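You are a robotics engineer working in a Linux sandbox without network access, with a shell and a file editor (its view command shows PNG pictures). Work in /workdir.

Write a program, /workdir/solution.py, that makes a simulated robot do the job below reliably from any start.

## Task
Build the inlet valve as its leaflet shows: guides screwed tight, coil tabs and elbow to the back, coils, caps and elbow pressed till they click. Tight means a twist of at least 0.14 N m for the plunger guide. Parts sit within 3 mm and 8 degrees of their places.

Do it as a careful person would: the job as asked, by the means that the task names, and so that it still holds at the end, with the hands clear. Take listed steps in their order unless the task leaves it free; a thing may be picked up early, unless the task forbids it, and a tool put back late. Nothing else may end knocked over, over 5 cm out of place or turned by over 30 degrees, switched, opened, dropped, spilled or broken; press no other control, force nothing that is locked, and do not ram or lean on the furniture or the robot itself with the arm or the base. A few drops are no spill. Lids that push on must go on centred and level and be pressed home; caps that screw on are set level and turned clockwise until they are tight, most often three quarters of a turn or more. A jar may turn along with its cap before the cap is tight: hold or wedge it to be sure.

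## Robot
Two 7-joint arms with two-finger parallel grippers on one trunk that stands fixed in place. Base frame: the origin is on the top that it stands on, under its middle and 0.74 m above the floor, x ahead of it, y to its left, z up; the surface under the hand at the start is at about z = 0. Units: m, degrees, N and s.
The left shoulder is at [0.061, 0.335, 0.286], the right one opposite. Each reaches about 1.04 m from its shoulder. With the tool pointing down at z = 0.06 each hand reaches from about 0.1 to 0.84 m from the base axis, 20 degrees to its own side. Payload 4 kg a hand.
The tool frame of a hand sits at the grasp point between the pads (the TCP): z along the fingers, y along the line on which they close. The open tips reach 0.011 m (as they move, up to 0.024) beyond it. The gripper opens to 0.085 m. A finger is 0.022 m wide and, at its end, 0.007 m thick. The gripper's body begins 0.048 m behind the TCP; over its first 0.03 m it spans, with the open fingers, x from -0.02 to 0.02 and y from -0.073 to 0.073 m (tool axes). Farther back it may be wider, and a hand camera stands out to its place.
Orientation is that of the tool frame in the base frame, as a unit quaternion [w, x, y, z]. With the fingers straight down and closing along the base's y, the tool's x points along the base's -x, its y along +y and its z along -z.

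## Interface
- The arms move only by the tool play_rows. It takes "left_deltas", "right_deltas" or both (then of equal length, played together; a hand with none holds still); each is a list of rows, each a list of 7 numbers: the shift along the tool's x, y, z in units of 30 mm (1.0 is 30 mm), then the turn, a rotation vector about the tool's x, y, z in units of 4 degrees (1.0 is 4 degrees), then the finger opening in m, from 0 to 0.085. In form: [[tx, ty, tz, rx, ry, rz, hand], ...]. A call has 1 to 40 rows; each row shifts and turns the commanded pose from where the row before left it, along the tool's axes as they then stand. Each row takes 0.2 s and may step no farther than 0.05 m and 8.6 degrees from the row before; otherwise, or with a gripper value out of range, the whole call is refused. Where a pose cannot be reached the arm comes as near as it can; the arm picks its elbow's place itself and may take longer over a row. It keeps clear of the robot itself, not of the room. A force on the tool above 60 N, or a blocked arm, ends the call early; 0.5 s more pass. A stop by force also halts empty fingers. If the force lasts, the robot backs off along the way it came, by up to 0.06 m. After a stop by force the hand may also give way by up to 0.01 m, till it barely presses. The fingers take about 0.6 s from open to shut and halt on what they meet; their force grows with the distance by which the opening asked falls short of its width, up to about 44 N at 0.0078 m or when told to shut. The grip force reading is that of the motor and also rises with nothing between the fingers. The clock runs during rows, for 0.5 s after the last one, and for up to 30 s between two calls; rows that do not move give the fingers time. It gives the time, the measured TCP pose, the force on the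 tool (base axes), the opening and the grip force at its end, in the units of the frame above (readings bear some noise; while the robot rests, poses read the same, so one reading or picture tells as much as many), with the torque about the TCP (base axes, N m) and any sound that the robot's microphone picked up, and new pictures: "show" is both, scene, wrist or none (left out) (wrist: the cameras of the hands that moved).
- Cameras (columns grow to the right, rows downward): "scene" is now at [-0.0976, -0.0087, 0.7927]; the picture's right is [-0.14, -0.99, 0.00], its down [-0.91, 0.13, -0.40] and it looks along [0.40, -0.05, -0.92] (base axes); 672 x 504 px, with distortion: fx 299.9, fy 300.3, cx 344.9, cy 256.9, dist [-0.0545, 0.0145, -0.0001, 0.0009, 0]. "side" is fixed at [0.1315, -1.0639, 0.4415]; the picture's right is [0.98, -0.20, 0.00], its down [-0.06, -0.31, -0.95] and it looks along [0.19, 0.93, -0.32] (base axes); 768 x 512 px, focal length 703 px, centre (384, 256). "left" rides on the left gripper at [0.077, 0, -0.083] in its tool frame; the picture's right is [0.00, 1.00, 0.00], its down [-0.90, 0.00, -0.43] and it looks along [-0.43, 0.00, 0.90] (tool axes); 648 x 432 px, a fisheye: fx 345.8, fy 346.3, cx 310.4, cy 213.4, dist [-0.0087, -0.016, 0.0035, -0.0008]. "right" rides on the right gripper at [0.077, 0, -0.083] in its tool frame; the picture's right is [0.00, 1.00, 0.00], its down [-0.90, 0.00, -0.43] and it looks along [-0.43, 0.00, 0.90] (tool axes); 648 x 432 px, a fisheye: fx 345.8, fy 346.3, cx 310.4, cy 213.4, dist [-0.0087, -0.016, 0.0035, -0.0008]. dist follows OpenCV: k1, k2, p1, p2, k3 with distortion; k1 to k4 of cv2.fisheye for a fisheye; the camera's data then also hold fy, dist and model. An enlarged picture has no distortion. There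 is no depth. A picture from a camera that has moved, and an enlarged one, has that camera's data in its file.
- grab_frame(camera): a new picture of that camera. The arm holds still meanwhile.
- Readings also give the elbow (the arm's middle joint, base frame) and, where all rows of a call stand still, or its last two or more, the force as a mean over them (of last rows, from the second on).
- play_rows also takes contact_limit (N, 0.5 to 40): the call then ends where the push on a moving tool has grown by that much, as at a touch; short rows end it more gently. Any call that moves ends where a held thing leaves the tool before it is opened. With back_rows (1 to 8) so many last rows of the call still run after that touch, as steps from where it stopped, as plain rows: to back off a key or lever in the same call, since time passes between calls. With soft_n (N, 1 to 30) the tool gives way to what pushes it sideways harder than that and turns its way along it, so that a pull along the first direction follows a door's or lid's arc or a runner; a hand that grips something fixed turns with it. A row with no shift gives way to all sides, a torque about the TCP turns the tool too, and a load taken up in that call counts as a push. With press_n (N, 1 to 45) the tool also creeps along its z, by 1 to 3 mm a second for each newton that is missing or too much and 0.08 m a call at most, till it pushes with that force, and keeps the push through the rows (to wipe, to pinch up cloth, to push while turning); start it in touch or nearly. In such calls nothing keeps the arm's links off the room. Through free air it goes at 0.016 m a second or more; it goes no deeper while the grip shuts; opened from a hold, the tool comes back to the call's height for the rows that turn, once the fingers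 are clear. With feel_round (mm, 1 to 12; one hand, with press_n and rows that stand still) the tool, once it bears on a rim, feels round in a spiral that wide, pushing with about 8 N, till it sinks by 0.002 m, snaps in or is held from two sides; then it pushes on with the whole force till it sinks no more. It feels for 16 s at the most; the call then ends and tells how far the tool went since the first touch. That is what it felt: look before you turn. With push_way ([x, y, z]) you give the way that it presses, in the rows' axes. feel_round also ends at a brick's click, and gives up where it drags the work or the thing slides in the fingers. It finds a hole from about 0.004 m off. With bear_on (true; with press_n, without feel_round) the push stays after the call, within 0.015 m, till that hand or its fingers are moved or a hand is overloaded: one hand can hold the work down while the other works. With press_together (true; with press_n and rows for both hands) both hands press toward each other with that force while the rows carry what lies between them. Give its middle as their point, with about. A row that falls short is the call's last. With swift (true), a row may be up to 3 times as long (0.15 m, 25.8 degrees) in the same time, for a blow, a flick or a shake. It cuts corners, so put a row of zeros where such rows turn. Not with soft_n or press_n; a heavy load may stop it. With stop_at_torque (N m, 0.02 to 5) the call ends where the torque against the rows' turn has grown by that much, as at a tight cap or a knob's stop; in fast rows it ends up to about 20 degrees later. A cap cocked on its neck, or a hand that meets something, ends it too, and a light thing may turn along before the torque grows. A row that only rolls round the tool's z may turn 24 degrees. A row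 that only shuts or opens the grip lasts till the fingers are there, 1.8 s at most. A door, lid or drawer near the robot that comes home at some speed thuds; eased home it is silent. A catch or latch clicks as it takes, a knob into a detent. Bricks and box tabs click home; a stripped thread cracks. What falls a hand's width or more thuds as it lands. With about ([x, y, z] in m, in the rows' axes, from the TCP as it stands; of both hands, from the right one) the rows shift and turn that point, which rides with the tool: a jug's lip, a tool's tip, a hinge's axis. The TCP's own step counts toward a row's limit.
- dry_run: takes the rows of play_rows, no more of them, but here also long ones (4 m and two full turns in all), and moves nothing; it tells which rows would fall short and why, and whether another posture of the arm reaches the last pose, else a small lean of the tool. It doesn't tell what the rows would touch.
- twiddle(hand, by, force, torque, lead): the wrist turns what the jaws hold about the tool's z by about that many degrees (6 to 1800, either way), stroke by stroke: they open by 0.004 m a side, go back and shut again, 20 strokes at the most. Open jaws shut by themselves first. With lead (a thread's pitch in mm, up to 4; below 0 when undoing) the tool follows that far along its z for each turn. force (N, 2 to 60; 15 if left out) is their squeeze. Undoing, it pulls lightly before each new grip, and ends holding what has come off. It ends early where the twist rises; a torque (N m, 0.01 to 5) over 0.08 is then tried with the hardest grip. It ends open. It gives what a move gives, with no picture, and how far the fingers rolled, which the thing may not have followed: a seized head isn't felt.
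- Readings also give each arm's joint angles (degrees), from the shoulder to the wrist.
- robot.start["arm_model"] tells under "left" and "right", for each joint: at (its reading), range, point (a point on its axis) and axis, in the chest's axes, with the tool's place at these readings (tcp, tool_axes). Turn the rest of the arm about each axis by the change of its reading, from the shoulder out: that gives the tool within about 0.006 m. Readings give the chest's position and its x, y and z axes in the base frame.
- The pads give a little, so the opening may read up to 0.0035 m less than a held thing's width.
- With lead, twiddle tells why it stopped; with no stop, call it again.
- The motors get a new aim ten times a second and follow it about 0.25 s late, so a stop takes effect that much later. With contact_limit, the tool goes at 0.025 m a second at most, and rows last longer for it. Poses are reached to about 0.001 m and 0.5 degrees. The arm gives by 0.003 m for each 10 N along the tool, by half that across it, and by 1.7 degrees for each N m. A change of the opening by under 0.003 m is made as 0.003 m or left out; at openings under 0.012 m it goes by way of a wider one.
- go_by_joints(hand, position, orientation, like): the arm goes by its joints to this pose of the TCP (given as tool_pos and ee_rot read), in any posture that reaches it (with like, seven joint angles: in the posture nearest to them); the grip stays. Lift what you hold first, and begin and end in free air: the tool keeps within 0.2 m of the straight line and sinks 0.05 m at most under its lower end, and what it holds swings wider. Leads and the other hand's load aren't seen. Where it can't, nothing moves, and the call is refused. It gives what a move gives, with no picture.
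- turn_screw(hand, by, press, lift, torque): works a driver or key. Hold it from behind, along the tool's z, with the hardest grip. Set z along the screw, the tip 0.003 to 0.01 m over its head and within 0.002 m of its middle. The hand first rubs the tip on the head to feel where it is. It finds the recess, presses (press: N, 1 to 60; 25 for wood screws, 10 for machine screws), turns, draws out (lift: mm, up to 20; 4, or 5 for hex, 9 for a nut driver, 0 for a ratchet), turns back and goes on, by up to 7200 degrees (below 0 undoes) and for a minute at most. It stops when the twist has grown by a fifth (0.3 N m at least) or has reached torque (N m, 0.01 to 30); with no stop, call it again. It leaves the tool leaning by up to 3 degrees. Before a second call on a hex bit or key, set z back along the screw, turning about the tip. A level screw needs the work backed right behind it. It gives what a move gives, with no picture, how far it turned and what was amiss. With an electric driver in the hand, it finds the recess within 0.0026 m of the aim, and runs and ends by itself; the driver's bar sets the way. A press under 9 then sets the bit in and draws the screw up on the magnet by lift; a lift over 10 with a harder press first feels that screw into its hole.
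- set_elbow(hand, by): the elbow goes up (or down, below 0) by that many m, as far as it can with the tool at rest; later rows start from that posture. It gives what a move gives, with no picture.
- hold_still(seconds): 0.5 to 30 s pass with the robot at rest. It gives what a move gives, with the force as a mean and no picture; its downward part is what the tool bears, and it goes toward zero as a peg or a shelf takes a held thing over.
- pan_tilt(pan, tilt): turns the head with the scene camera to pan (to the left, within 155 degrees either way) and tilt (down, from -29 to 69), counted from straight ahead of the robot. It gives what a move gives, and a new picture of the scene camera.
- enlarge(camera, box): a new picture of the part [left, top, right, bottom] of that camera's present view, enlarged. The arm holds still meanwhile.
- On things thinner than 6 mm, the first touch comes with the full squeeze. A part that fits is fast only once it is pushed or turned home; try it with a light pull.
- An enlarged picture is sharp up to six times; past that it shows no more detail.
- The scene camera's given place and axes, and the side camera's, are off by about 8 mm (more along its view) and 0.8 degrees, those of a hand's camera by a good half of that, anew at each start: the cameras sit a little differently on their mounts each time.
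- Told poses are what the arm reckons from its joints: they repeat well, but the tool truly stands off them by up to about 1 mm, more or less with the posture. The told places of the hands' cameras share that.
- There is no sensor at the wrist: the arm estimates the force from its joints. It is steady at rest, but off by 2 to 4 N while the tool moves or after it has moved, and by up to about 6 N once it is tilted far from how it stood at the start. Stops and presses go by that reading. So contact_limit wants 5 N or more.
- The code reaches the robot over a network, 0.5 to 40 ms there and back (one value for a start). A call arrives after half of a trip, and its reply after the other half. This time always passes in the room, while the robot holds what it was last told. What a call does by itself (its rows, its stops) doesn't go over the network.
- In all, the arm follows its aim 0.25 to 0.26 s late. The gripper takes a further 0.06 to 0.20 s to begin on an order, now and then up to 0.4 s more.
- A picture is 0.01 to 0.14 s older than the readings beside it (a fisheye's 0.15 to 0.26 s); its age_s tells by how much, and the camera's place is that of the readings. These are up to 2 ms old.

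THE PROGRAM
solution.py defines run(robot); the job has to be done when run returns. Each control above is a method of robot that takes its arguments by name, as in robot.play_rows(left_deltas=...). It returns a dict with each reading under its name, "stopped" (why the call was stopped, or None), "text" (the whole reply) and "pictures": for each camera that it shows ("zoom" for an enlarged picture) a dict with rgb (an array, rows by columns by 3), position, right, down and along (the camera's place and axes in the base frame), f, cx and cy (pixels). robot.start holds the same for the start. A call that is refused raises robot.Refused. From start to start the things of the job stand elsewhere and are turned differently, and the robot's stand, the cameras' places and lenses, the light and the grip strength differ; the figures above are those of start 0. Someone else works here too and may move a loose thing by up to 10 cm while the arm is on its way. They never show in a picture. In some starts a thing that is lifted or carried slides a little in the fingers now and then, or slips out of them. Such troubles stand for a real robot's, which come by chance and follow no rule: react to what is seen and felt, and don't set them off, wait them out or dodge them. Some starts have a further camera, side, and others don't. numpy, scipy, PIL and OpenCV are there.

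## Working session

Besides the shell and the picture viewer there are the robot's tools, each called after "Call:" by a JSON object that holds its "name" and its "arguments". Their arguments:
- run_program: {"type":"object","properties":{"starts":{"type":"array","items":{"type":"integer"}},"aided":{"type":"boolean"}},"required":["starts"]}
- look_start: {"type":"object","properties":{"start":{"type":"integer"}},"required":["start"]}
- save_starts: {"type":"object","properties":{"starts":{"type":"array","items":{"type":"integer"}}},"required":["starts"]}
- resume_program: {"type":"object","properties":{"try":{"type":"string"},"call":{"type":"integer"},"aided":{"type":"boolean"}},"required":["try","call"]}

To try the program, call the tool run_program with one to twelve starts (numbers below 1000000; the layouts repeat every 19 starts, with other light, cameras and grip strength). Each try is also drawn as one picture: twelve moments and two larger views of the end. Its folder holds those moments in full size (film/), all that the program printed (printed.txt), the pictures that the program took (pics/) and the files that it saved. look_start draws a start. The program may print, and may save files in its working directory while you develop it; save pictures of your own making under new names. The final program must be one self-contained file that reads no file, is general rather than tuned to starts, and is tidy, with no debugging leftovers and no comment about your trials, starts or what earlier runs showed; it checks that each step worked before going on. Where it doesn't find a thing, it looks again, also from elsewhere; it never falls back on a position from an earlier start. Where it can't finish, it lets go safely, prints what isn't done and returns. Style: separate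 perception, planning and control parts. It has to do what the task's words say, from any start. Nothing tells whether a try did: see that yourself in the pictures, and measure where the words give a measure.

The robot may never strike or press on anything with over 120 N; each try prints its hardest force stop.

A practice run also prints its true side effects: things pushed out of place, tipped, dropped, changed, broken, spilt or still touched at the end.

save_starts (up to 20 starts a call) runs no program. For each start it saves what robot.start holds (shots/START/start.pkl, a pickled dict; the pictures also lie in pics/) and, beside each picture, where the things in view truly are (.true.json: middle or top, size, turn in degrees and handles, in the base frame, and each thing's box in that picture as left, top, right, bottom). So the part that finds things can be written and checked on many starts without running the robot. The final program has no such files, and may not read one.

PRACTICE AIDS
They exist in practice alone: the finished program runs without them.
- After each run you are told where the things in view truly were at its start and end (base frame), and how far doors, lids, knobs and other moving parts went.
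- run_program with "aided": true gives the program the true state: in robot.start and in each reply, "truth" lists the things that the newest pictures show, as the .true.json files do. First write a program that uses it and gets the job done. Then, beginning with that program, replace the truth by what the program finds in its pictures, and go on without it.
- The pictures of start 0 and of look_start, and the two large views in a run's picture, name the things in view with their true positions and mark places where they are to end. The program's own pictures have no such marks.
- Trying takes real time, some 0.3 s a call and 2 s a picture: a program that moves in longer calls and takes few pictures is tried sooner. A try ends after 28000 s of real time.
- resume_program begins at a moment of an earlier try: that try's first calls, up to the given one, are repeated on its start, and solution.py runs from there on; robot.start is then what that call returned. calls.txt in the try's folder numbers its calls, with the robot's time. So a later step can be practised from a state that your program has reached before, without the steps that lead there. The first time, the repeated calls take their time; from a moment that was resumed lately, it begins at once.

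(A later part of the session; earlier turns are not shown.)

```bash
cd /workdir && cat src/d_spotting* src/d_studying*
```

```text
# Each paint as ranges of brightness, red over green and green over blue, in logarithms against
# the board's grey; then what it costs to find something else where that paint should be.
PAINTS = {
    "red": ((-9, 9), (0.48, 9), (-0.3, 0.35), 1.0),
    "blue": ((-9, 9), (-9, -0.04), (-9, -0.22), 1.0),
    "green": ((-9, 9), (-9, -0.2), (0.1, 9), 1.0),
    "yellow": ((-9, 9), (0.05, 0.6), (0.62, 9), 1.0),
    "brown": ((-1.2, 9), (0.2, 0.48), (0.15, 0.62), 1.0),
    "black": ((-9, -0.55), (-0.14, 0.14), (-0.14, 0.2), 0.7),
    "white": ((0.1, 9), (-0.03, 0.1), (0.035, 0.2), 0.3),
    "steel": ((-1.4, 9), (-0.1, 0.1), (-0.1, 0.13), 0.25),
}
EDGE_WAYS = 8           # edges are sorted into so many directions
EDGE_WORTH = 3 * MM     # an edge counts as much as a strip of paint this wide


@functools.lru_cache(maxsize=1200)
def aspect(model, direction):
    """What shows of a model from afar: points on its paints and edges, as (point, way, paint, worth)."""
    middle, radius = model.bounds
    eye = middle + 0.3 * unit(direction)
    points, normals, paints = model.skin(round(radius / 8, 3))
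    areas = np.sum(normals * unit(eye - points), axis=1)
    seen = (areas > 0) & np.isin(paints, list(PAINTS))
    seen[seen] = ~model.hides(points[seen], eye)
    every = max(1, round(radius / 9 / model.step))
    edges, ways = (column[::every] for column in model.lines(eye))
    lengths = every * model.step * np.linalg.norm(np.cross(ways, unit(direction)), axis=1)
    return (np.vstack([points[seen], edges]), np.vstack([0 * points[seen], ways]),
            np.array([list(PAINTS).index(paint) for paint in paints[seen]] + [-1] * len(edges)),
            np.concatenate([areas[seen], EDGE_WORTH * lengths]).astype(np.float32))


class Clues:
    """Coarse maps of how much each spot of a view speaks for each paint and each direction of edge."""

    CELL, BORDER = 0.9 * MM, 110

    def __init__(self, view):
        self.view, self.from_base = view, inverse(view.pose)
        size = np.rint(view.size / max(self.CELL * view.focal / view.distance, 1.0)).astype(int)
        self.shrink = view.size / size
        tones = np.log(cv2.resize(view.rgb.astype(np.float32), size, interpolation=cv2.INTER_AREA) + 8) - view.grey
        features = tones.mean(-1), tones[..., 0] - tones[..., 1], tones[..., 1] - tones[..., 2]
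        maps = []
        for paint, (*ranges, cost) in PAINTS.items():
            match = np.prod([ramp(feature, low - soft, low + soft) * ramp(feature, high + soft, high - soft)
                             for feature, (low, high), soft in zip(features, ranges, (0.2, 0.04, 0.04))], axis=0)
            telling = match * ramp(cv2.blur(match, (91, 91)), 0.7, 0.15)
            if paint == "steel":        # it mirrors what is round it, but never quite
                levels = np.clip(features[0] * 50 + 128, 0, 255).astype(np.uint8)
                odd = ramp(np.abs(levels.astype(np.float32) - cv2.medianBlur(levels, 31)), 4, 20)
                telling = np.maximum(0.5 * odd, match * cv2.medianBlur(np.uint8(match < 0.5), 31))
            maps.append(telling - cost * (1 - match))
        maps += self.edge_maps(size)
        self.maps = np.pad(np.array(maps, np.float32), ((0, 0), (self.BORDER,) * 2, (self.BORDER,) * 2))

    def edge_maps(self, size):
        (slope_x, slope_y), noise = self.view.slopes(max(1.1, round(0.35 * self.shrink[0], 1)))
        xx, yy, xy = (np.sum(a * b, axis=-1) for a, b in ((slope_x, slope_x), (slope_y, slope_y), (slope_x, slope_y)))
        power, way = np.hypot(xx - yy, 2 * xy), np.arctan2(2 * xy, xx - yy)
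        strength = power / (power + (0.02 + 3 * noise) ** 2)
        spread = np.ones((int(2 * self.shrink[0]) | 1,) * 2, np.uint8)
        maps = []
        for angle in np.arange(EDGE_WAYS) * 2 * np.pi / EDGE_WAYS:
            along = cv2.dilate(strength * np.maximum(np.cos(way - np.float32(angle)), 0) ** 2, spread)
            along = cv2.resize(along, size, interpolation=cv2.INTER_AREA)
            maps.append(along - cv2.blur(along, (25, 25)) - 0.15)
        return maps

    def cells(self, pixels):
        return np.floor(np.clip((pixels + 0.5) / self.shrink, -1e4, 1e4)).astype(np.int32) + self.BORDER

    def places(self, pixels):
        """Indices into the flattened first map."""
        return self.cells(pixels) @ (1, self.maps.shape[2])

    def erase(self, model, pose):
        """Forgets what a known thing accounts for; of its floor, only the edges."""
        mask, in_camera = np.zeros(self.maps.shape[1:], np.uint8), self.from_base @ pose
        for points in model.lattices:
            points = carry(in_camera, points)
            if np.any(points[:, 2] > 0.02):
                cv2.fillConvexPoly(mask, cv2.convexHull(self.cells(self.view.pixels(points[points[:, 2] > 0.02]))), 1)
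        if model.floor:
            eye = inverse(in_camera)[:3, 3]
            points = model.floor.lines(eye, 2 * MM)[0]
            cells = self.cells(self.view.pixels(carry(in_camera, points[~model.hides(points, eye)])))
            cells = cells[np.all((cells >= 0) & (cells < mask.shape[::-1]), axis=1)]
            mask[cells[:, 1], cells[:, 0]] = 1
        self.maps[:, cv2.dilate(mask, np.ones((5, 5), np.uint8)) > 0] = 0

    def stencil(self, kind, pose):
        """The places in the maps that speak for a thing at a pose, and what each is worth."""
        direction = unit((self.view.eye - pose[:3, 3]) @ pose[:3, :3] - kind.model.bounds[0])
        if kind.round:
            pose = pose @ turns("z", np.degrees(np.arctan2(direction[1], direction[0])))
            direction = 3 * np.array([np.hypot(direction[0], direction[1]), 0, direction[2]])
        points, ways, paints, worth = aspect(kind.model, tuple(np.rint(4 * direction)))
        in_camera = self.from_base @ pose
        pixels = self.view.pixels(carry(in_camera, points))
        run = self.view.pixels(carry(in_camera, points + 1e-4 * ways)) - pixels
        way = np.rint(np.arctan2(-run[:, 0], run[:, 1]) / np.pi * EDGE_WAYS).astype(int) % EDGE_WAYS
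        layers = np.where(paints < 0, len(PAINTS) + way, paints)
        return layers * self.maps[0].size + self.places(pixels), worth

    def weigh(self, thing):
        """All that speaks for a thing (as an area), and that as a share of all that could."""
        places, worth = self.stencil(thing.kind, thing.pose)
        values = self.maps.take(places, mode="clip")
        return values @ worth, values @ worth / max(worth[values != 0].sum(), 0.6 * worth.sum())

    def leads(self, kind):
        """Clusters of pixels at which a thing of this kind may have its middle."""
        radius = kind.model.bounds[1] / self.CELL
        every, span = int(np.clip(radius / 11, 1, 3)), int(1.2 * radius) | 1
        paint = np.maximum(self.maps[list(PAINTS).index(kind.colour)], 0)
        density = cv2.blur(paint, (span, span))[::every, ::every]
        dense = density > 0.07
        cells, density = every * np.argwhere(dense)[:, ::-1], density[dense]
        while len(cells):
            near = np.abs(cells - cells[density.argmax()]).max(1) <= radius
            yield (cells[near] - self.BORDER + 0.5) * self.shrink - 0.5
            cells, density = cells[~near], density[~near]

    def guesses(self, kind, standing):
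        """For each cluster of leads and each way of lying: the best (score, kind, rotation, pixel)."""
        centring, height = shifts(-kind.model.bounds[0]), BOARD_TOP + kind.model.bounds[1] / 2
        for cluster in self.leads(kind):
            centre = cluster.mean(0)
            origin, offsets = shifts(self.view.at_height(centre, height)), self.places(cluster) - self.places(centre)
            for tilt, spin in (rest for rest in kind.rests if (rest[0] == 0) == standing):
                yaws = [0] if kind.round and tilt % 180 == 0 else range(0, 180 if kind.reversible else 360, 15)
                tries = []
                for rotation in turns("z", yaws) @ turns("y", tilt) @ turns("z", spin):
                    places, worth = self.stencil(kind, origin @ rotation @ centring)
                    scores = self.maps.take(offsets[:, None] + places, mode="clip") @ worth
                    if scores.max() > 0.12 * worth.sum():
                        tries.append((scores.max(), kind, rotation, cluster[scores.argmax()]))
                yield from sorted(tries, key=lambda guess: -guess[0])[:1]


def board_grey(view, bench):
    """The board's tone in a view, or None if too little of it shows."""
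    pixels = np.stack(np.meshgrid(*(np.arange(8, n, 16) for n in view.size)), -1).reshape(-1, 2)
    pixels = pixels[bench.ground(view.at_height(pixels, BOARD_TOP)) == BOARD_TOP]
    tones = np.log(view.rgb[pixels[:, 1], pixels[:, 0]].astype(np.float32) + 8)
    tones = tones[np.ptp(tones, axis=1) < 0.25] if len(tones) else tones
    return np.median(tones, axis=0) if len(tones) > 200 else None


def rested(bench, kind, pose, eye):
    """The pose, slid along the line of sight until the thing touches the ground."""
    ray = carry(pose, kind.model.bounds[0]) - eye
    for _ in range(3):
        pose = shifts(-bench.gap_under(kind, pose) * ray / ray[2]) @ pose
    return pose


def examine(clues, bench, kind, rotation, pixel):
    """Fits one guess to the view."""
    view, (middle, radius) = clues.view, kind.model.bounds
    standing = abs(rotation[2, 2]) > 0.99
    pose = rested(bench, kind, shifts(view.at_height(pixel, 0.02)) @ rotation @ shifts(-middle), view.eye)
    reach = max(radius / MM / (15 if standing else 6), 2.5)
    thing = fit_thing(Thing(kind, pose), [view], (reach, 2, 1), SLIDING if standing else TUMBLING)
    thing.pose = rested(bench, kind, thing.pose, view.eye)
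    thing.score, thing.share = clues.weigh(thing)
    return thing


def spot(clues, bench, kinds):
    """The things of these kinds that the clues show."""
    clues, found = copy.copy(clues), []
    clues.maps = clues.maps.copy()
    for colour in dict.fromkeys(kind.colour for kind in kinds):
        fresh = []
        for standing in (True, False):
            guesses = [guess for kind in kinds if kind.colour == colour for guess in clues.guesses(kind, standing)]
            for best in itertools.islice(winners(clues, bench, guesses), 6):
                clashes = [thing for thing in fresh if thing.clashes(best)]
                if best.credible and best.merit > sum(thing.merit for thing in clashes):
                    fresh = [thing for thing in fresh if thing not in clashes] + [best]
            for thing in [thing for thing in fresh if thing.sure]:
                clues.erase(thing.kind.model, thing.pose)
        for thing in fresh:
            clues.erase(thing.kind.model, thing.pose)
        found += fresh
    return found


def winners(clues, bench, guesses):
    """Of each group of guesses that vie for one place, the one that fits best."""
    guesses = sorted(guesses, key=lambda guess: -guess[0])
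    while guesses:
        reach = guesses[0][1].model.bounds[1] / clues.CELL * clues.shrink[0]
        near = [np.linalg.norm(guess[3] - guesses[0][3]) < reach for guess in guesses]
        rivals = [examine(clues, bench, *guess[1:]) for guess in list(itertools.compress(guesses, near))[:3]]
        guesses = [guess for guess, used in zip(guesses, near) if not used]
        yield max(rivals, key=lambda thing: thing.merit)


def clues_in(view, bench):
    """The clues in a view that the hand, the room, the board and the valve do not account for."""
    clues = Clues(view)
    for body in (*view.blinds, (BOARD, bench.board), (ROOM, bench.board), (FEET, np.eye(4)), bench.valve.body):
        clues.erase(*body)
    return clues


def share_shown(view, thing):
    return view.unblocked(carry(thing.pose, thing.kind.model.skin(round(thing.radius / 4, 3))[0])).mean()


def best_of(things):
    """The things that are left when the weaker of any two in one place is dropped."""
    kept = []
    for thing in sorted(things, key=lambda thing: -thing.merit):
        if not any(thing.clashes(other) for other in kept):
            kept.append(thing)
    return kept


def glimpse(view, bench):
    """The loose things that one view seems to show whole."""
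    return [thing for thing in spot(clues_in(view, bench), bench, LOOSE_KINDS)
            if share_shown(view, thing) > 0.85 and not thing.clashes(bench.valve)]


def likely_headings(thing, all_clues):
    """A standing thing, turned about its axis in the ways that the clues speak for most."""
    if thing.kind.round:
        return [thing]
    things = [dataclasses.replace(thing, pose=thing.pose @ turned) for turned in turns("z", range(0, 360, 5))]
    scores = np.array([sum(clues.weigh(other)[0] for clues in all_clues) for other in things])
    return [things[index] for index in np.argsort(-scores)[:4]]


def study(views, bench, expected):
    """The loose things that two or more views of one place bear out together."""
    all_clues = [clues_in(view, bench) for view in views]
    guesses = [thing for clues in all_clues for thing in spot(clues, bench, LOOSE_KINDS)
               if all(share_shown(view, thing) > 0.7 for view in views)]
    landmarks, found = [thing for thing in best_of(guesses) if thing.sure] + [bench.valve], []
    for guess in [expected, *guesses]:
        blinds = [other.body for other in landmarks if not other.clashes(guess)]
        standing, partial = guess.tilt < 1, [view.behind(*blinds) for view in views]
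        thing = max((fit_thing(start, partial, (3, 2, 1), SLIDING if standing else TUMBLING)
                     for start in (likely_headings(guess, all_clues)[:2] if standing else [guess])),
                    key=lambda thing: thing.support)
        thing.score, thing.share = np.mean([clues.weigh(thing) for clues in all_clues], axis=0)
        gap = bench.gap_under(thing.kind, thing.pose)
        if abs(gap) < 3 * MM:
            thing.pose = rested(bench, thing.kind, thing.pose, np.mean([view.eye for view in views], axis=0))
        if thing.borne_out and gap > -3 * MM and not thing.clashes(bench.valve):
            found.append(thing)
    return best_of(found)


def follow_valve(valve, view):
    """The valve where a view shows it, if that is near where it was; else None."""
    for reaches in ((2.5, 1.5, 1), (9, 6, 4, 2.5, 1.5, 1)):
        found = fit_thing(valve, [view], reaches, LEVEL)
        if found.support > 0.38 and abs(found.pose[2, 3] - BOARD_TOP) < 3 * MM:
            found.pose = shifts(found.pose[:3, 3]) @ turn("z", heading(found.pose))
            return found
    return None


def follow_load(load, view):
    """The thing in the fingers as a view shows it, slid or not, in the tool frame; or None.

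    One view hardly tells depth, so a slide is taken to go the way that the weight pulls.
    """
    downhill = unit(-view.tool[2, :3] * (1, 0, 1))
    sight = view.tool @ turn_onto(UP, load.middle - CAMERA_ON_TOOL[:3, 3])

    def fitted(slid, tipped):
        moved = shifts(load.middle + slid * MM * downhill) @ turn("y", tipped) @ shifts(-load.middle) @ load.pose
        start = Thing(load.kind, view.tool @ moved)
        found = fit_thing(start, [view], (2.5, 1.5, 1), PINCHED, sight)
        strayed = np.linalg.norm(found.middle - start.middle) / MM
        found.pose = inverse(view.tool) @ found.pose
        found.score = found.support - 0.05 * bool(slid) - 0.08 * bool(tipped) - abs(slid) / 200 - strayed / 16
        return found

    best = fitted(0, 0)
    for enough, slides, tips in ((0.48, range(2, 13, 2), [0]), (0.33, range(-6, 19, 3), range(-30, 31, 10))):
        if best.score < enough:
            best = max(best, *itertools.starmap(fitted, itertools.product(slides, tips)), key=lambda thing: thing.score)
    return best if best.support > 0.25 else None


@dataclasses.dataclass
class Misfit:
    """How a part is off its home."""

    across: float
    height: float
    tilt: float
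    turned: float

    @classmethod
    def of(cls, step, valve, pose):
        error = inverse(valve.pose @ step.home) @ pose
        if step.kind.reversible and error[2, 2] < 0:
            error = error @ step.kind.flip
        return cls(np.hypot(error[0, 3], error[1, 3]), error[2, 3], angle_between(error[:3, 2], UP),
                   0.0 if step.kind.round else heading(error))

    def engaged(self, step):
        """Whether the part is in its place as far as a light push brings it."""
        return self.across < 2.5 * MM and self.height < step.proud + 1.5 * MM and self.tilt < 7

    @property
    def down(self):
        return self.across < 2 * MM and abs(self.height) < 2 * MM and self.tilt < 6

    @property
    def at_home(self):
        return self.down and abs(self.turned) < 5


def presence(part, rest, view):
    """How much a view speaks for a part: its edges should show, and those of the rest behind it should not."""
    part = fit_thing(part, [view.behind(rest)], (1.5, 1), SEATED)
    behind, own = Sighting(view, rest[0], inverse(view.pose) @ rest[1], 1 * MM), inverse(part.pose)
    hidden = part.kind.model.hides(carry(own @ rest[1], behind.points), carry(own, view.eye))
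    shown = behind.match(np.zeros(len(hidden)), 0.25 * MM)[1]
    return part.support - shown[hidden].sum() / max(behind.lengths[hidden].sum(), 3.0)


def seated_part(step, valve, others, views):
    """The part of a step as the views show it in the valve, among the parts of the other steps; or None."""
    rest, seat = (valve_with(others).model, valve.pose), valve.pose @ step.home
    partial, all_clues = [view.behind(rest) for view in views], [] if step.kind.round else list(map(Clues, views))
    starts = [start for height in np.arange(0, step.proud + 3 * MM, 3.5 * MM)
              for start in likely_headings(Thing(step.kind, raised(seat, height)), all_clues)]
    part = max((fit_thing(start, partial, (2.5, 1.5, 1), SEATED) for start in starts), key=lambda thing: thing.support)
    part.share = np.mean([presence(part, rest, view) for view in views])
    return part if part.share > 0.15 else None


def seems_gone(step, valve, others, views):
    """Whether views that should show the part of a step in the valve fail to."""
    part, rest = Thing(step.kind, valve.pose @ step.home), (valve_with(others).model, valve.pose)
    return any(presence(part, rest, view) < 0.1 for view in views if share_shown(view.behind(rest), part) > 0.25)
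```

```bash
cd /workdir && cat src/e_kin* src/f_planning* src/f_plans*
```

```text
# ======================================================================================
# Planning: what the arms can reach, what is in the way, and routes
# ======================================================================================

class Kinematics:
    """An arm with its elbow straight up. Angles count in degrees about +z and +y in turn."""

    def __init__(self, model, chest):
        move, points, axes = chest, [], []
        for at, point, axis in zip(model["at"], np.array(model["point"]), np.array(model["axis"])):
            points.append(carry(move, point))
            axes.append(move[:3, :3] @ axis)
            move = move @ shifts(point) @ turn(axis, -at) @ shifts(-point)
        tool = move @ frame(np.array(model["tool_axes"]).T, model["tcp"])
        self.signs = np.sign(np.array(axes)[:, 1:].sum(1))
        self.shoulder = np.array([*points[0][:2], points[1][2]])
        self.upper, self.fore = points[3][2] - points[1][2], points[5][2] - points[3][2]
        self.aside = points[5][1] - points[0][1]
        self.hand = shifts(-points[5]) @ tool

    def pose(self, angles):
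        base, lift, _, bend, twist, pitch, roll = np.moveaxis(angles, -1, 0)
        return (shifts(self.shoulder) @ turns("z", base) @ turns("y", lift) @ shift(0, self.aside, self.upper)
                @ turns("y", bend) @ shift(z=self.fore) @ turns("z", twist) @ turns("y", pitch) @ turns("z", roll)
                @ self.hand)

    def postures(self, poses):
        """The angles for each pose, with the wrist folded one way and the other."""
        wrists = poses @ inverse(self.hand)
        x, y, z = np.moveaxis(wrists[..., :3, 3] - self.shoulder, -1, 0)
        out = np.sqrt(np.maximum(x * x + y * y - self.aside ** 2, 1e-6))
        base = np.degrees(np.arctan2(y, x) - np.arctan2(self.aside, out))
        cosine = (out * out + z * z - self.upper ** 2 - self.fore ** 2) / (2 * self.upper * self.fore)
        bend = np.arccos(np.clip(cosine, -1, 1))
        lift = np.arctan2(out, z) - np.arctan2(self.fore * np.sin(bend), self.upper + self.fore * np.cos(bend))
        rest = turns("y", -np.degrees(lift + bend)) @ turns("z", -base) @ wrists
        twist = np.degrees(np.arctan2(rest[..., 1, 2], rest[..., 0, 2]))
        pitch = np.degrees(np.arccos(np.clip(rest[..., 2, 2], -1, 1)))
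        roll = np.degrees(np.arctan2(rest[..., 2, 1], -rest[..., 2, 0]))
        arm = [base, np.degrees(lift), 0 * base, np.degrees(bend)]
        return np.stack([np.stack(arm + [twist, pitch, roll], -1),
                         np.stack(arm + [wrapped(twist + 180), -pitch, wrapped(roll + 180)], -1)], -2)

    @staticmethod
    def awkwardness(angles):
        """About 0 for an easy posture, 1 and more near the joints' ends, infinite beyond them."""
        base, _, _, bend, twist, pitch, roll = np.moveaxis(np.abs(angles), -1, 0)
        near = np.stack([ramp(base, 90, 150), ramp(bend, 132, 143), ramp(bend, 55, 15), ramp(twist, 80, 165),
                         ramp(pitch, 98, 114), ramp(roll, 130, 168)])
        return np.where(near.max(0) < 1, 2 * (near ** 2).sum(0) + 0.5 * ramp(pitch, 20, 0), np.inf)

    def strain(self, poses):
        return self.awkwardness(self.postures(poses)).min(-1)

    def posture_near(self, pose, joints):
        """The angles for a pose that are most like these readings of the joints."""
        now, postures = np.array(joints) * self.signs, self.postures(pose)
        postures[:, 4::2] = now[4::2] + wrapped(postures[:, 4::2] - now[4::2])
        return postures[np.argmin(np.abs(postures - now)[:, 4:].sum(1))]

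    def postures_after(self, first, pose):
        """The usable angles for a pose, the handiest to go on to first."""
        postures = self.postures(pose)
        costs = self.awkwardness(postures) + np.abs(postures - first).sum(1) / 200
        return [postures[i] for i in np.argsort(costs) if np.isfinite(costs[i]) or i == np.argmin(costs)]

    def way(self, first, last):
        """Tool poses between two postures: the wrist's joints turn evenly, and the tool goes round the shoulder."""
        shares = np.linspace(0, 1, 3 + int(np.abs(last - first).max() / 10))[1:, None]
        ends = self.pose(np.array([first, last]))[:, :3, 3] - self.shoulder
        polar = np.stack([np.hypot(ends[:, 0], ends[:, 1]), np.arctan2(ends[:, 1], ends[:, 0]), ends[:, 2]], 1)
        out, around, up = (polar[0] + shares * (polar[1] - polar[0])).T
        angles = first + shares * (last - first)
        for _ in range(8):
            poses = self.pose(angles)
            poses[:, :3, 3] = self.shoulder + np.stack([out * np.cos(around), out * np.sin(around), up], 1)
            angles[:, :4] += 0.5 * (self.postures(poses)[:, 0, :4] - angles[:, :4])
        return list(poses)


@functools.lru_cache(maxsize=None)
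def bare_hand(opening_mm):
    return Cloud(hand_shape(opening_mm)[1])


def hand_cloud(opening, load=None):
    """Points all over the hand, and over the part that it carries (a Thing in the tool frame)."""
    if load is None:
        return bare_hand(round(opening / MM))
    return Cloud(np.vstack([hand_shape(round(opening / MM))[1], carry(load.pose, load.kind.model.skin(3 * MM)[0])]))


def lean(poses):
    """How far the tool points away from straight down."""
    return angle_between(poses[..., :3, 2], -UP)


def camera_place(tool):
    return (tool @ CAMERA_ON_TOOL)[..., :3, 3]


def share_hidden(blinds, target, size, eye):
    around = target + size * np.vstack([np.eye(3), -np.eye(3)[:2], np.zeros(3)]) / 2
    return np.mean(np.any([np.zeros(len(around))] + [
        model.hides(carry(inverse(pose), around), carry(inverse(pose), eye)) for model, pose in blinds], axis=0))


def vantage(arm, bench, target, distance, slant, seen_from=(), size=20 * MM):
    """A tool pose from which the hand camera sees the target beside the fingers, and its cost.

    slant is the wanted angle between the line of sight and the vertical; seen_from lists the
    places of earlier views, which the new one should differ from.
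    """
    spot = carry(CAMERA_ON_TOOL, distance * turn("x", 12)[:3, 2])
    own_slant = angle_between(spot - CAMERA_ON_TOOL[:3, 3], UP)
    headings, slants = (grid.ravel() for grid in np.meshgrid(range(0, 360, 15), slant + np.arange(-24, 25, 12)))
    poses = shifts(target) @ turns("z", headings) @ turns("y", own_slant - slants) @ TOOL_DOWN @ shifts(-spot)
    eyes = camera_place(poses)
    cost = arm.kinematics.strain(poses) + np.abs(slants - slant) / 20
    cost += angle_between(poses[:, :3, 0], arm.pose[:3, 0]) / 200
    for eye in seen_from:
        cost += 3 * ramp(angle_between(eyes - target, eye - target), 40, 0)
    cost[arm.cloud.clearance(poses, bench.obstacles(arm.side)) < 12 * MM] = np.inf
    tried, blinds = np.argsort(cost)[:16], bench.blinds(target, size)
    cost = cost[tried] + [3 * share_hidden(blinds, target, size, eye) for eye in eyes[tried]]
    return poses[tried[cost.argmin()]], cost.min()


def crossings(arm, start, goal):
    """Ways from one pose to another: by the wrist's joints, straight, and by way of the middle of the bench."""
    kinematics = arm.kinematics
    first = kinematics.posture_near(start, arm.joints)
    lasts = kinematics.postures_after(first, goal)
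    for last in lasts:
        yield kinematics.way(first, last)[:-1]
    yield stepped([start, goal], 45 * MM, 10)[:-1]
    for last, (x, y) in itertools.product(lasts, ((0.32, 0.05), (0.3, -0.1), (0.38, 0.2))):
        middle = kinematics.postures(shift(x, y * OUTWARD[arm.side], 0.14) @ TOOL_DOWN)[0]
        middle[6] = (first[6] + last[6]) / 2
        yield kinematics.way(first, middle) + kinematics.way(middle, last)[:-1]


def routes(arm, bench, goal):
    """Free ways to the goal as lists of poses: straight if that is short, else up, across and down."""
    start, obstacles, cloud = arm.pose, bench.obstacles(arm.side), arm.cloud

    def free(way):
        poses = np.array(stepped(way, 15 * MM, 6))
        bends = arm.kinematics.postures(poses)[:, 0, 3]
        margin = min(12 * MM, cloud.clearance(np.array([way[0], way[-1]]), obstacles).min() - 1 * MM)
        return bends.max() < max(139, bends[0], bends[-1]) + 1.5 and cloud.clearance(poses, obstacles).min() >= margin

    def above(floor, pose):
        return raised(pose, max(floor - cloud.lowest(pose), 0))

    if np.all(np.less(apart(start, goal), (30 * MM, 20))) and free([start, goal]):
        yield [goal]
    for floor in (0.06, 0.085, 0.125, 0.17):
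        up, over = above(floor, start), above(floor, goal)
        if floor > 0.12 or cloud.clearance(np.array([up, over]), [thing.body for thing in bench.things]).min() > 11 * MM:
            for across in crossings(arm, up, over):
                way = [up, *(above(floor, pose) for pose in across), over]
                if free(way):
                    yield way + [goal]


def stepped(poses, stride, swing):
    """The poses after the first, with enough more between them to keep each step small."""
    result = []
    for a, b in zip(poses, poses[1:]):
        distance, angle = apart(a, b)
        count = max(1, int(np.ceil(max(distance / stride, angle / swing))))
        result += [between(a, b, (i + 1) / count) for i in range(count)]
    return result


# The hand camera's line of sight to the pads.
SIGHT = Cloud(np.linspace(CAMERA_ON_TOOL[:3, 3], (0.02, 0, 0), 24))


@dataclasses.dataclass(eq=False)
class Plan:
    """How an arm takes a thing and where it puts it."""

    arm: "Arm"
    thing: Thing
    grip: np.ndarray            # the tool's pose in the thing's frame
    width: float
    opening: float
    goal: np.ndarray            # the thing's pose when it is let go
    release: float
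    final: bool                 # whether the goal is in the valve
    cost: float


def tightness(gap):
    """What it costs to pass something by so little."""
    return np.where(gap > 0.8 * MM, 2 * ramp(gap, 3 * MM, 0.5 * MM) ** 2, np.inf)


def room_for(poses, width, obstacles, own=()):
    """The best opening for a hand that comes down to each pose and shuts on a width, and what that costs."""
    def gaps(opening, chosen, heights, obstacles):
        stack = np.vstack([raised(poses[chosen], z * MM) for z in heights])
        return hand_cloud(opening).clearance(stack, obstacles, 4 * MM).reshape(len(heights), -1).min(0)

    shut = tightness(gaps(width, slice(None), [0], obstacles))
    openings, costs = np.zeros(len(poses)), np.full(len(poses), np.inf)
    for spare, penalty in ((16 * MM, 0.0), (10 * MM, 0.4), (6.5 * MM, 1.0)):
        chosen = np.flatnonzero(costs > shut + penalty)
        if len(chosen):
            cost = np.maximum(shut[chosen], tightness(gaps(width + spare, chosen, (0, 15, 35), [*obstacles, *own])))
            openings[chosen[cost + penalty < costs[chosen]]] = width + spare
            costs[chosen] = np.minimum(costs[chosen], cost + penalty)
    return openings, costs + 0.7 * (SIGHT.clearance(poses, obstacles, 4 * MM) < 3 * MM)


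def clears_itself(kind, grips, width):
    """Whether the pads can shut without the hand meeting any other part of the thing."""
    hand, own = hand_cloud(width + 2 * MM), [(kind.model, np.eye(4))]
    return np.minimum(hand.clearance(grips, own, MM), hand.clearance(grips @ shift(z=MM), own, MM)) > 0.3 * MM


@functools.lru_cache(maxsize=None)
def pinch_frame(hold, sign, approach):
    """The tool's axes at the middle of a hold, turned about the closing line by the approach."""
    closing = sign * np.array(hold.closing or (0, 1, 0), float)
    down = -UP if abs(closing[2]) < 0.5 else np.array([1.0, 0, 0])
    return frame(np.array([np.cross(closing, down), closing, down]).T, hold.contacts.mean(0)) @ turn("y", approach)


@functools.lru_cache(maxsize=400)
def pinches(kind, hold, sign, approach):
    """Tool poses in the part's frame that put the pads on a hold from one direction, and their costs."""
    tip = tip_reach(hold.width)
    grips = pinch_frame(hold, sign, approach) @ shifts(
        [(x * MM, 0, depth * MM - tip) for x in range(-16, 17, 2) for depth in range(-12, 16)])
    contacts = carry(inverse(grips), hold.contacts)
    covered = (np.abs(contacts[..., 0]) < PAD_HALF_WIDTH - MM) & (np.abs(contacts[..., 2] - tip + 18 * MM) < 17.5 * MM)
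    count = covered.sum(-1)
    off_centre = np.abs((contacts[..., 0] * covered).sum(-1)) / np.maximum(count, 1) / PAD_HALF_WIDTH
    costs = 4 * ramp(count, min(12, len(hold.contacts)), 2) ** 2 + ramp(count, 22, 6) + off_centre
    usable = count >= 3
    usable[usable] = clears_itself(kind, grips[usable], hold.width)
    return grips[usable], costs[usable]


@dataclasses.dataclass(eq=False)
class Destination:
    """Poses, alike but for place and heading, at which a thing may be let go; and what each costs."""

    goals: np.ndarray
    costs: np.ndarray
    most_lean: float
    final: bool


def grasps(bench, kind, pose, destination):
    """Grips, widths and costs, one for each direction from which a thing can be taken and also put down."""
    goal, valve, found = destination.goals[0], bench.valve, []
    for rank, hold in enumerate(kind.holds):
        if hold.closing is not None:
            sides = [(0, 1), (0, -1)]
        elif abs(pose[2, 2]) > 0.99:
            sides = [(spin, 1) for spin in range(0, 360, 15)]
        else:
            sides = [(uphill(pose) + flip + roll, 1) for flip in (0, 180) for roll in (-28, -14, 0, 14, 28)]
        hand = hand_cloud(hold.width + 6 * MM)
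        tips = np.array([(x, y, tip_reach(hold.width)) for x in np.linspace(-1, 1, 5) * PAD_HALF_WIDTH
                         for y in (hold.width / 2 + MM, hold.width / 2 + 6 * MM)])
        for (spin, sign), approach in itertools.product(sides, range(-180, 180, 10 if len(sides) > 12 else 5)):
            axes = turns("z", spin) @ pinch_frame(hold, sign, approach)
            here, there = pose @ axes, goal @ axes
            slope = max(abs(here[2, 1]), abs(there[2, 1]))
            if slope > 0.5 or here[2, 2] > -0.24 or there[2, 2] > -np.cos(np.radians(destination.most_lean + 3)):
                continue
            grips, costs = pinches(kind, hold, sign, approach)
            grips = turns("z", spin) @ grips
            for owner, tool, level in ((pose, here, kind.model.lowest(pose)), (goal, there, BOARD_TOP)):
                costs = costs + tightness(hand.lowest(tool) + (owner @ grips)[:, 2, 3] - tool[2, 3] - level)
            grips, costs = grips[np.argsort(costs)[:120]], np.sort(costs)[:120]
            if destination.final and len(costs):
                costs += tightness(valve.kind.model.distance(carry(inverse(valve.pose) @ goal @ grips, tips)).min(1))
            if len(costs) and np.isfinite(costs.min()):
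                grip = grips[costs.argmin()]
                leaning = sum(0.3 * (angle > 4) + (angle / 70) ** 3 for angle in (lean(here), lean(there)))
                end_on = ramp(angle_between(camera_place(grip) - kind.model.bounds[0], UP), 28, 10)
                if kind.round or clears_itself(kind, grip[None], hold.width)[0]:
                    found.append((grip, hold.width, costs.min() + leaning + 3 * slope + rank + end_on))
    return [np.array(column) for column in zip(*found)] or [np.zeros((0, 4, 4)), np.zeros(0), np.zeros(0)]


def outlook(arms, bench, kind, poses, destination):
    """Roughly what it will cost to bring a thing from each of these poses on to a destination."""
    grips, widths, costs = grasps(bench, kind, poses[0], destination)
    grips, widths, costs = (column[np.argsort(costs)[:24]] for column in (grips, widths, costs))
    best = np.full(len(poses), np.inf)
    for arm in arms if len(costs) else ():
        onward = (arm.kinematics.strain(destination.goals[::5] @ grips[:, None]) + destination.costs[::5]).min(1)
        total = costs + onward + arm.kinematics.strain(poses[:, None] @ grips)
        hand, obstacles = hand_cloud(widths[0] + 16 * MM), bench.obstacles(arm.side)
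        for choice in np.argsort(total, axis=1).T[:3]:
            cost = total[np.arange(len(poses)), choice]
            better = np.flatnonzero(cost < best)
            free = hand.clearance(raised(poses[better] @ grips[choice[better]], 6 * MM), obstacles, 6 * MM) > 5 * MM
            best[better[free]] = cost[better[free]]
    return best


def plan_move(arm, bench, thing, choices, destination, dice, ceiling):
    """The best way for one arm to bring a thing to a destination for less than the ceiling, or None."""
    grips, widths, costs = choices
    picks, places = thing.pose @ grips, destination.goals @ grips[:, None]
    swing = np.abs(wrapped(heading(places @ turn("z", 90)) - heading(picks @ turn("z", 90))[:, None]))
    total = ((costs + dice(len(costs)) + arm.kinematics.strain(picks))[:, None] + arm.kinematics.strain(places)
             + destination.costs + dice(len(destination.costs)) + swing / 400 + 0.5 * arm.parked)
    obstacles, own = bench.obstacles(arm.side), [(thing.kind.model, thing.pose)]
    openings, releases = np.full(len(picks), -1.0), np.full(total.shape, -1.0)
    for _ in range(40):
        rows, columns = np.unravel_index(np.argsort(total, axis=None)[:32], total.shape)
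        if releases[rows[0], columns[0]] >= 0 or total[rows[0], columns[0]] >= ceiling:
            break
        for width in set(widths[rows]):
            fresh = np.unique(rows[(openings[rows] < 0) & (widths[rows] == width)])
            if len(fresh):
                openings[fresh], extra = room_for(picks[fresh], width, obstacles, own)
                total[fresh] += extra[:, None]
            fresh = (releases[rows, columns] < 0) & (widths[rows] == width) & (total[rows, columns] < ceiling)
            if fresh.any():
                pairs = rows[fresh], columns[fresh]
                releases[pairs], extra = room_for(places[pairs], width, obstacles)
                total[pairs] += extra
    total[releases < 0] = np.inf
    row, column = np.unravel_index(total.argmin(), total.shape)
    if total[row, column] >= ceiling:
        return None
    return Plan(arm, thing, grips[row], widths[row], openings[row], destination.goals[column],
                releases[row, column], destination.final, total[row, column])


def free_spots(bench, thing):
    """Roomy spots on the board, spread out, best near the thing's way to the valve; and their costs."""
    spots = carry(bench.board, np.array([(x, y, BOARD_TOP) for x in np.arange(-0.12, 0.11, 0.02)
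                                         for y in np.arange(-0.3, 0.31, 0.02)]))
    room = np.min([other.kind.model.distance(carry(inverse(other.pose), spots + 10 * MM * UP))
                   for other in bench.things], axis=0)
    costs = np.where(room > thing.radius + 5 * MM, 2 * ramp(room, 75 * MM, 25 * MM), np.inf)
    costs += np.linalg.norm(spots - thing.middle, axis=1) + np.linalg.norm(spots - bench.valve.middle, axis=1)
    chosen = []
    for index in np.argsort(costs):
        if all(np.linalg.norm(spots[index] - spots[i]) > 70 * MM for i in chosen):
            chosen.append(index)
    return spots[chosen[:10]], costs[chosen[:10]] - costs.min()


def resting_poses(thing, spots, tilt, spin):
    """Poses at each of the spots and at all headings in which a thing just touches the board."""
    pose = turn("y", tilt) @ turn("z", spin) @ shifts(-thing.kind.model.bounds[0])
    if thing.kind.round:
        pose = pose @ turn("z", 180 - uphill(thing.pose))
    poses = turns("z", range(0, 360, 20)) @ raised(pose, -thing.kind.model.lowest(pose))
    return (shifts(spots)[:, None] @ poses).reshape(-1, 4, 4)


def plan_next(arms, bench, thing, step, dice, reluctance):
    """The best next move for a thing: into the valve, or onto the board in a handier pose; or None.

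    dice(count) gives small random costs, and reluctance is what a further move is taken to cost.
    """
    kind, bench, best = thing.kind, bench.without(thing), None
    readings = [thing, dataclasses.replace(thing, pose=thing.pose @ kind.flip)] if kind.reversible else [thing]
    goals = bench.valve.pose @ step.home @ turns("z", range(0, 360, 15) if kind.round else [0])
    destinations = [Destination(goals, np.zeros(len(goals)), step.lean, True)]
    for rest in (None, *kind.rests[:2]):
        if best and best.cost < reluctance * len(destinations) + 1.5:
            break
        if rest:
            spots, costs = free_spots(bench, thing)
            settled = resting_poses(thing, spots, *rest)
            onward = np.min([outlook(arms, bench, kind, settled, later) for later in destinations], axis=0)
            costs = np.repeat(costs, len(settled) // len(spots)) + reluctance + onward
            if rest[0] == 0:
                costs += kind.unsteady
                rest = min(kind.righting, thing.tilt), 0
            destinations.append(Destination(resting_poses(thing, spots, *rest), costs, 73, False))
        for reading in readings:
            choices = grasps(bench, kind, reading.pose, destinations[-1])
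            for arm in sorted(arms, key=lambda arm: arm.parked) if len(choices[0]) else ():
                ceiling = best.cost if best else np.inf
                best = plan_move(arm, bench, reading, choices, destinations[-1], dice, ceiling) or best
    return best


def upright_pose(valve, step, height, opening, headings):
    """Tool poses that hold the finger tips on a step's axis at a height over its home."""
    return valve.pose @ step.home @ shift(z=height + tip_reach(opening)) @ turns("z", headings) @ TOOL_DOWN


def plan_upright(arms, bench, step, height, opening, dice, headings, swing):
    """The arm and the heading with most room for working on a fitted part from above.

    The bench must not hold that part. The hand has to be free to turn clockwise by the swing.
    """
    swept = np.array(headings)[:, None] - np.linspace(0, swing, 1 + int(np.ceil(abs(swing) / 15)))
    poses, options = upright_pose(bench.valve, step, height, opening, swept), []
    for arm in arms:
        obstacles = bench.obstacles(arm.side)
        gaps = hand_cloud(opening).clearance(poses.reshape(-1, 4, 4), obstacles, 8 * MM).reshape(swept.shape)
        costs = (tightness(gaps / 2) + arm.kinematics.strain(poses)).max(1)
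        costs += (0.7 * (SIGHT.clearance(poses[:, 0], obstacles, 4 * MM) < 3 * MM) + dice(len(costs))
                  + 1.5 * arm.parked + np.abs(arm.kinematics.postures(poses[:, 0])[:, 0, 6]) / 200)
        options.append((costs.min(), arm, headings[costs.argmin()]))
    cost, arm, chosen = min(options, key=lambda option: option[0])
    if not np.isfinite(cost):
        raise Setback(f"no room for the hand over the {step}")
    return arm, chosen
```

```bash
cd /workdir && cat src/g_control* src/h_scouting*
```

```text
# ======================================================================================
# Control: moving an arm, gripping and taking pictures
# ======================================================================================

class Arm:
    """One arm with its hand and camera. Both arms share the dict of the latest readings."""

    def __init__(self, robot, side, readings):
        self.robot, self.side, self.readings = robot, side, readings
        chest = frame(np.array(readings["chest axes"]).T, readings["chest position"])
        self.kinematics = Kinematics(robot.start["arm_model"][side], chest)
        self.lens = robot.start["pictures"][side]
        self.mounting = np.eye(4)
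        self.opening = FULL_OPENING
        self.parked = False
        self.grey = None        # the board's tone in the latest picture that showed it
        self.sounds = []
        self.held_width = 0.0
        self.load = None        # the Thing in the fingers, with its pose in the tool frame

    def call(self, control, **arguments):
        try:
            reply = getattr(self.robot, control)(**arguments)
        except self.robot.Refused as refusal:
            raise Setback(f"{control} was refused: {refusal}") from None
        self.readings.update(reply)
        if reply.get("heard"):
            self.sounds.append(str(reply["heard"]))
        return reply

    def reading(self, name):
        return np.array(self.readings[f"{self.side}_{name}"])

    @property
    def pose(self):
        return frame(Rotation.from_quat(np.roll(self.reading("ee_rot"), -1)).as_matrix(), self.reading("tool_pos"))

    @property
    def joints(self):
        return self.reading("joint angles")

    @property
    def gap(self):
        return self.opening if self.load is None else self.held_width

    @property
    def cloud(self):
        return hand_cloud(self.gap, self.load)

    def rows(self, moves):
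        """The argument that has this hand make steps of three shifts and a rotation vector each."""
        scale = np.repeat([30 * MM, np.radians(4)], 3)
        return {f"{self.side}_deltas": [[*map(float, move / scale), float(self.opening)] for move in moves]}

    def moves(self, poses, stride=45 * MM, swing=8):
        way = [self.pose] + stepped([self.pose, *poses], stride, swing)
        return [move_between(a, b) for a, b in zip(way, way[1:])]

    def play(self, moves, **options):
        """Plays steps until they end or a call stops."""
        for first in range(0, len(moves), 40):
            reply = self.call("play_rows", **self.rows(moves[first:first + 40]), **options)
            if reply["stopped"]:
                break
        return reply

    def follow(self, poses, stride=45 * MM, swing=8):
        return self.play(self.moves(poses, stride, swing) + [np.zeros(6)])

    def stay(self, rows, **options):
        return self.play(np.zeros((rows, 6)), **options)

    def is_at(self, pose, distance=3 * MM, angle=2.0):
        return np.all(np.less(apart(self.pose, pose), (distance, angle)))

    def can_follow(self, poses):
        every = 1 + len(poses) // 40
        reply = self.call("dry_run", **self.rows(self.moves(poses[::-every][::-1], 1.0, 180)))
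        return not reply.get(f"{self.side} hand would fall short")

    def travel(self, bench, goal, onward=None):
        """Goes to a pose in free air, in a posture from which the hand can go on to another."""
        self.parked = False
        onward = [] if onward is None else [onward]
        for _ in range(3):
            way = next((way for way in itertools.islice(routes(self, bench, goal), 8)
                        if len(way) == 1 or self.can_follow(way + onward)), None)
            if way is None:
                self.unwind(bench)
                continue
            poses = np.array(stepped([self.pose, *way], 45 * MM, 8))
            if all(map(self.advance, np.array_split(poses, 1 + len(poses) // 9))):
                return
        raise Setback(f"the {self.side} arm does not reach its goal")

    def advance(self, poses):
        """Goes through a few poses, then lifts the elbow, which tends to swing out; tells whether it got there."""
        stopped = self.follow(poses, 49 * MM, 8.5)["stopped"]
        if stopped:
            raise Setback(f"the {self.side} arm was stopped on its way: {stopped}")
        self.raise_elbow()
        return self.is_at(poses[-1], 5 * MM, 3)

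    def raise_elbow(self):
        lift = self.kinematics.postures(self.pose)[0, 1]
        highest = self.kinematics.shoulder[2] + self.kinematics.upper * np.cos(np.radians(lift))
        if self.reading("elbow")[2] < highest - 15 * MM:
            self.call("set_elbow", hand=self.side, by=0.3)

    def unwind(self, bench=None):
        """Goes by the joints to its resting posture, with the elbow up and room in the wrist."""
        if bench:
            self.rise(max(0.16 - self.cloud.lowest(self.pose), 0))
        angles = self.resting_angles()
        goal = self.kinematics.pose(angles)
        self.call("go_by_joints", hand=self.side, position=goal[:3, 3].tolist(),
                  orientation=np.roll(Rotation.from_matrix(goal[:3, :3]).as_quat(), 1).tolist(),
                  like=(angles * self.kinematics.signs).tolist())

    def resting_angles(self):
        roll = np.clip(self.joints[6] * self.kinematics.signs[6], -100, 100)
        return np.array([25 * OUTWARD[self.side], 0, 0, 75, 0, 100, roll])

    def park(self, bench):
        if not self.parked:
            self.travel(bench, self.kinematics.pose(self.resting_angles()))
            self.parked = True

    def settle(self, goal):
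        """Makes a short move, and then good what it fell short by."""
        for _ in range(3):
            if self.is_at(goal, 0.3 * MM, 0.4):
                break
            stopped = self.follow([goal])["stopped"]
            if stopped:
                raise Setback(f"the {self.side} hand was stopped: {stopped}")
        if not self.is_at(goal, 1.5 * MM, 1.5):
            raise Setback(f"the {self.side} hand fell short of its goal")

    def lower(self, goal, slowly=6 * MM):
        """Goes to a pose, the last of the way slowly, unless it touches something; tells how far above it is."""
        near = raised(goal, np.clip(self.pose[2, 3] - goal[2, 3], 0, slowly))
        self.play(self.moves([near, *stepped([near, goal], 1.5 * MM, 2)], 5 * MM, 2), contact_limit=7)
        return self.pose[2, 3] - goal[2, 3]

    def rise(self, height):
        return self.follow([raised(self.pose, height)], 15 * MM)

    def press(self, force, rows=8, **options):
        """Pushes straight down."""
        return self.stay(rows, press_n=force, push_way=(-self.pose[2, :3]).tolist(), **options)

    def grip(self, opening):
        self.opening = float(np.clip(opening, 0, FULL_OPENING))
        self.stay(2)
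        return float(self.reading("width"))

    def let_go(self, opening):
        self.load = None
        self.grip(opening)

    def picture(self, bench, target, radius):
        """An enlarged view of a ball round the target."""
        sight = carry(inverse(self.pose @ CAMERA_ON_TOOL @ self.mounting), target)
        focal, size = self.lens["f"], np.array(self.lens["rgb"].shape[1::-1])
        middle = (self.lens["cx"], self.lens["cy"]) + focal * unit(sight[:2]) * np.radians(angle_between(sight, UP))
        half = int(np.clip(focal * np.arctan(radius / np.linalg.norm(sight)), 54, size.min() / 2 - 1))
        middle = np.clip(np.rint(middle), half, size - half).astype(int)
        reply = self.call("enlarge", camera=self.side, box=[*map(int, middle - half), *map(int, middle + half)])
        view = View(reply["pictures"]["zoom"], self.pose, self.mounting)
        view.blinds = [(hand_shape(round(self.gap / MM))[0], self.pose)]
        view.distance, tone = np.linalg.norm(sight), board_grey(view, bench)
        view.grey = self.grey = tone if tone is not None else self.grey if self.grey is not None else np.full(3, 4.5)
        return view


class Scout:
    """Takes the hand cameras where they are needed, and keeps the bench up to date."""

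    def __init__(self, robot):
        readings = dict(robot.start)
        self.robot = robot
        self.arms = [Arm(robot, side, readings) for side in OUTWARD]
        self.bench = None
        self.fitted = ()        # the steps whose parts are in the valve
        self.doubted = []       # those of them that the latest views did not bear out

    def use(self, arm):
        """Parks the other arm."""
        for other in self.arms:
            if other is not arm:
                other.park(self.bench)
        return arm

    def look(self, target, distance, slant, radius, earlier=(), arms=None):
        """A view of a ball round the target, from another side than the earlier views."""
        eyes = [view.eye for view in earlier]
        options = [(arm, *vantage(arm, self.bench, target, distance, slant, eyes)) for arm in arms or self.arms]
        arm, pose, cost = min(options, key=lambda option: option[2] + option[0].parked)
        if not np.isfinite(cost):
            raise Setback("no camera can be brought to look there")
        self.use(arm).travel(self.bench, pose)
        return arm.picture(self.bench, target, radius)

    def look_round(self, target, distance, slants, radius, arms=None):
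        views = []
        for slant in slants:
            views.append(self.look(target, distance, slant, radius, views, arms))
        return views

    def get_bearings(self):
        """Finds the board, the valve and the loose things, and calibrates both hand cameras on the way."""
        for arm in self.arms:
            arm.unwind()
            arm.parked = True
        self.bench, views = Bench(self.seek_board()), []
        for arm in self.arms:
            if self.bench.valve is None:
                self.seek_valve([arm])
            valve_views = self.look_round(self.bench.valve.middle, 0.24, (15, 35, 35), 0.085, [arm])
            calibration = calibrate(valve_views, self.bench.valve)
            if calibration is None:
                raise Setback(f"the {arm.side} camera could not be calibrated")
            arm.mounting, self.bench.valve = calibration
            views += self.sweep(0, [OUTWARD[arm.side]], [arm])
        board = find_board(views, 4 * MM)
        self.bench.board = refine_board(self.bench.board if board is None else board, views)
        self.take_stock(views)

    def seek_board(self):
        picture = self.robot.start["pictures"]["scene"]
        for pan, tilt in ((0, 66), (-20, 60), (20, 60), (0, 50)):
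            board = find_board([View(picture)], 5 * MM)
            if board is not None:
                return board
            picture = self.arms[0].call("pan_tilt", pan=pan, tilt=tilt)["pictures"]["scene"]
        raise Setback("the board is not to be seen")

    def seek_valve(self, arms=None):
        for x, y in itertools.product((-0.04, 0.04), (0, 0.18, -0.18)):
            target = carry(self.bench.board, np.array([x, y, 0.03]))
            valve = find_valve(self.look(target, 0.33, 15, 0.17, arms=arms), valve_with(self.fitted), target, 0.12)
            if valve:
                self.bench.valve = on_board(valve)
                return
        raise Setback("the valve is not to be seen")

    def sweep(self, count, sides=(1, -1), arms=None):
        """Views that cover the board and the table before it; each count looks from other places."""
        xs, ys = ((-0.16, 0.04), (0.285, 0.095)) if count == 0 else ((-0.22, -0.08, 0.07), (0.4, 0.24, 0.08))
        views = []
        for side in sides:
            for row, y in enumerate(ys[::side]):
                for x in xs[::(-1) ** row]:
                    target = carry(self.bench.board, np.array([x, side * y, 0.015]))
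                    with contextlib.suppress(Setback):
                        views.append(self.look(target, 0.34 if count == 0 else 0.28, (15, 35, 10)[count % 3],
                                               0.15 if count == 0 else 0.12, arms=arms))
        return views

    def wanting(self, kind):
        """How many more of a kind the leaflet needs than are known."""
        needed = sum(step.kind is kind and step not in self.fitted for step in LEAFLET)
        return needed - sum(thing.kind is kind for thing in self.bench.loose)

    def note(self, things):
        """Puts things on the bench in place of any that were thought to be there."""
        for thing in sorted(things, key=lambda thing: -thing.merit):
            replaced = [other for other in self.bench.loose if other.clashes(thing)]
            alike = sum(other.kind is thing.kind for other in replaced)
            if thing.sure or (self.wanting(thing.kind) + alike > 0 and len(replaced) == alike):
                self.bench.loose = self.bench.without(*replaced).loose + [thing]

    def take_stock(self, views):
        """Notes what is plain in the views, and looks closely at what might be a missing part."""
        seen = best_of([thing for view in views for thing in glimpse(view, self.bench)])
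        self.note([thing for thing in seen if thing.sure])
        hints = sorted((thing for thing in seen if not thing.sure), key=lambda thing: -thing.support * thing.share)
        for hint in hints:
            if any(self.wanting(kind) > 0 for kind in LOOSE_KINDS if kind.colour == hint.kind.colour):
                if not any(hint.clashes(thing) for thing in self.bench.loose):
                    with contextlib.suppress(Setback):
                        self.inspect(hint)

    def inspect(self, doubted):
        """Looks closely at the place of a thing, which has to show up anew, and returns what is there."""
        found = study(self.look_round(doubted.middle, 0.2, (25, 35), 0.07), self.bench, doubted)
        self.bench = self.bench.without(doubted)
        self.note(found)
        return [thing for thing in found if thing in self.bench.loose]

    def search(self, kind, near, count):
        """Looks for a missing part: first round a place, then everywhere."""
        if near is not None:
            self.take_stock(self.look_round(np.array([*near[:2], 0.02]), 0.3, (15, 30), 0.15))
        if not any(thing.kind is kind for thing in self.bench.loose):
            views = self.sweep(count)
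            self.bench.loose = [thing for thing in self.bench.loose if thing.kind in HOLDERS]
            self.take_stock(views)

    def track_valve(self, *views):
        """Notes where the valve is; returns the views, shifted so that they agree on that."""
        found = [follow_valve(self.bench.valve, view) for view in views]
        if not all(found) or apart(found[0].pose, found[-1].pose)[0] > 4 * MM:
            raise Setback("the valve is not where it was")
        pose = between(found[0].pose, found[-1].pose, 0.5)
        self.bench.valve = dataclasses.replace(found[0], pose=pose)
        return [view.moved(pose @ inverse(valve.pose)) for view, valve in zip(views, found)]

    def view_valve(self, target):
        """Two views of a spot on the valve (in its frame), which is sought anew if it has moved."""
        with contextlib.suppress(Setback):
            return self.track_valve(*self.look_round(carry(self.bench.valve.pose, target), 0.2, (30, 35), 0.08))
        self.seek_valve()
        return self.track_valve(*self.look_round(carry(self.bench.valve.pose, target), 0.22, (20, 30), 0.09))

    def review(self, step):
        """How the part of a step sits in the valve, or None if it is not there. Other parts may come into doubt."""
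        views = self.view_valve(step.home[:3, 3] * (1, 0.6, 1) + step.kind.height / 2 * UP)
        valve, others = self.bench.valve, self.others(step)
        part = seated_part(step, valve, others, views)
        self.set_fitted([*others, step] if part else others)
        self.doubted = [other for other in others if not other.fastening and not covered(other, self.fitted)
                        and seems_gone(other, valve, self.others(other), views)]
        return part and Misfit.of(step, valve, part.pose)

    def set_fitted(self, steps):
        self.fitted = tuple(step for step in LEAFLET if step in steps)
        self.bench.valve.kind = valve_with(self.fitted)

    def others(self, step):
        return tuple(other for other in self.fitted if other is not step)

    def heard_click(self):
        return any("snap" in sound or "click" in sound for arm in self.arms for sound in arm.sounds)

    def forget_sounds(self):
        for arm in self.arms:
            arm.sounds.clear()
```

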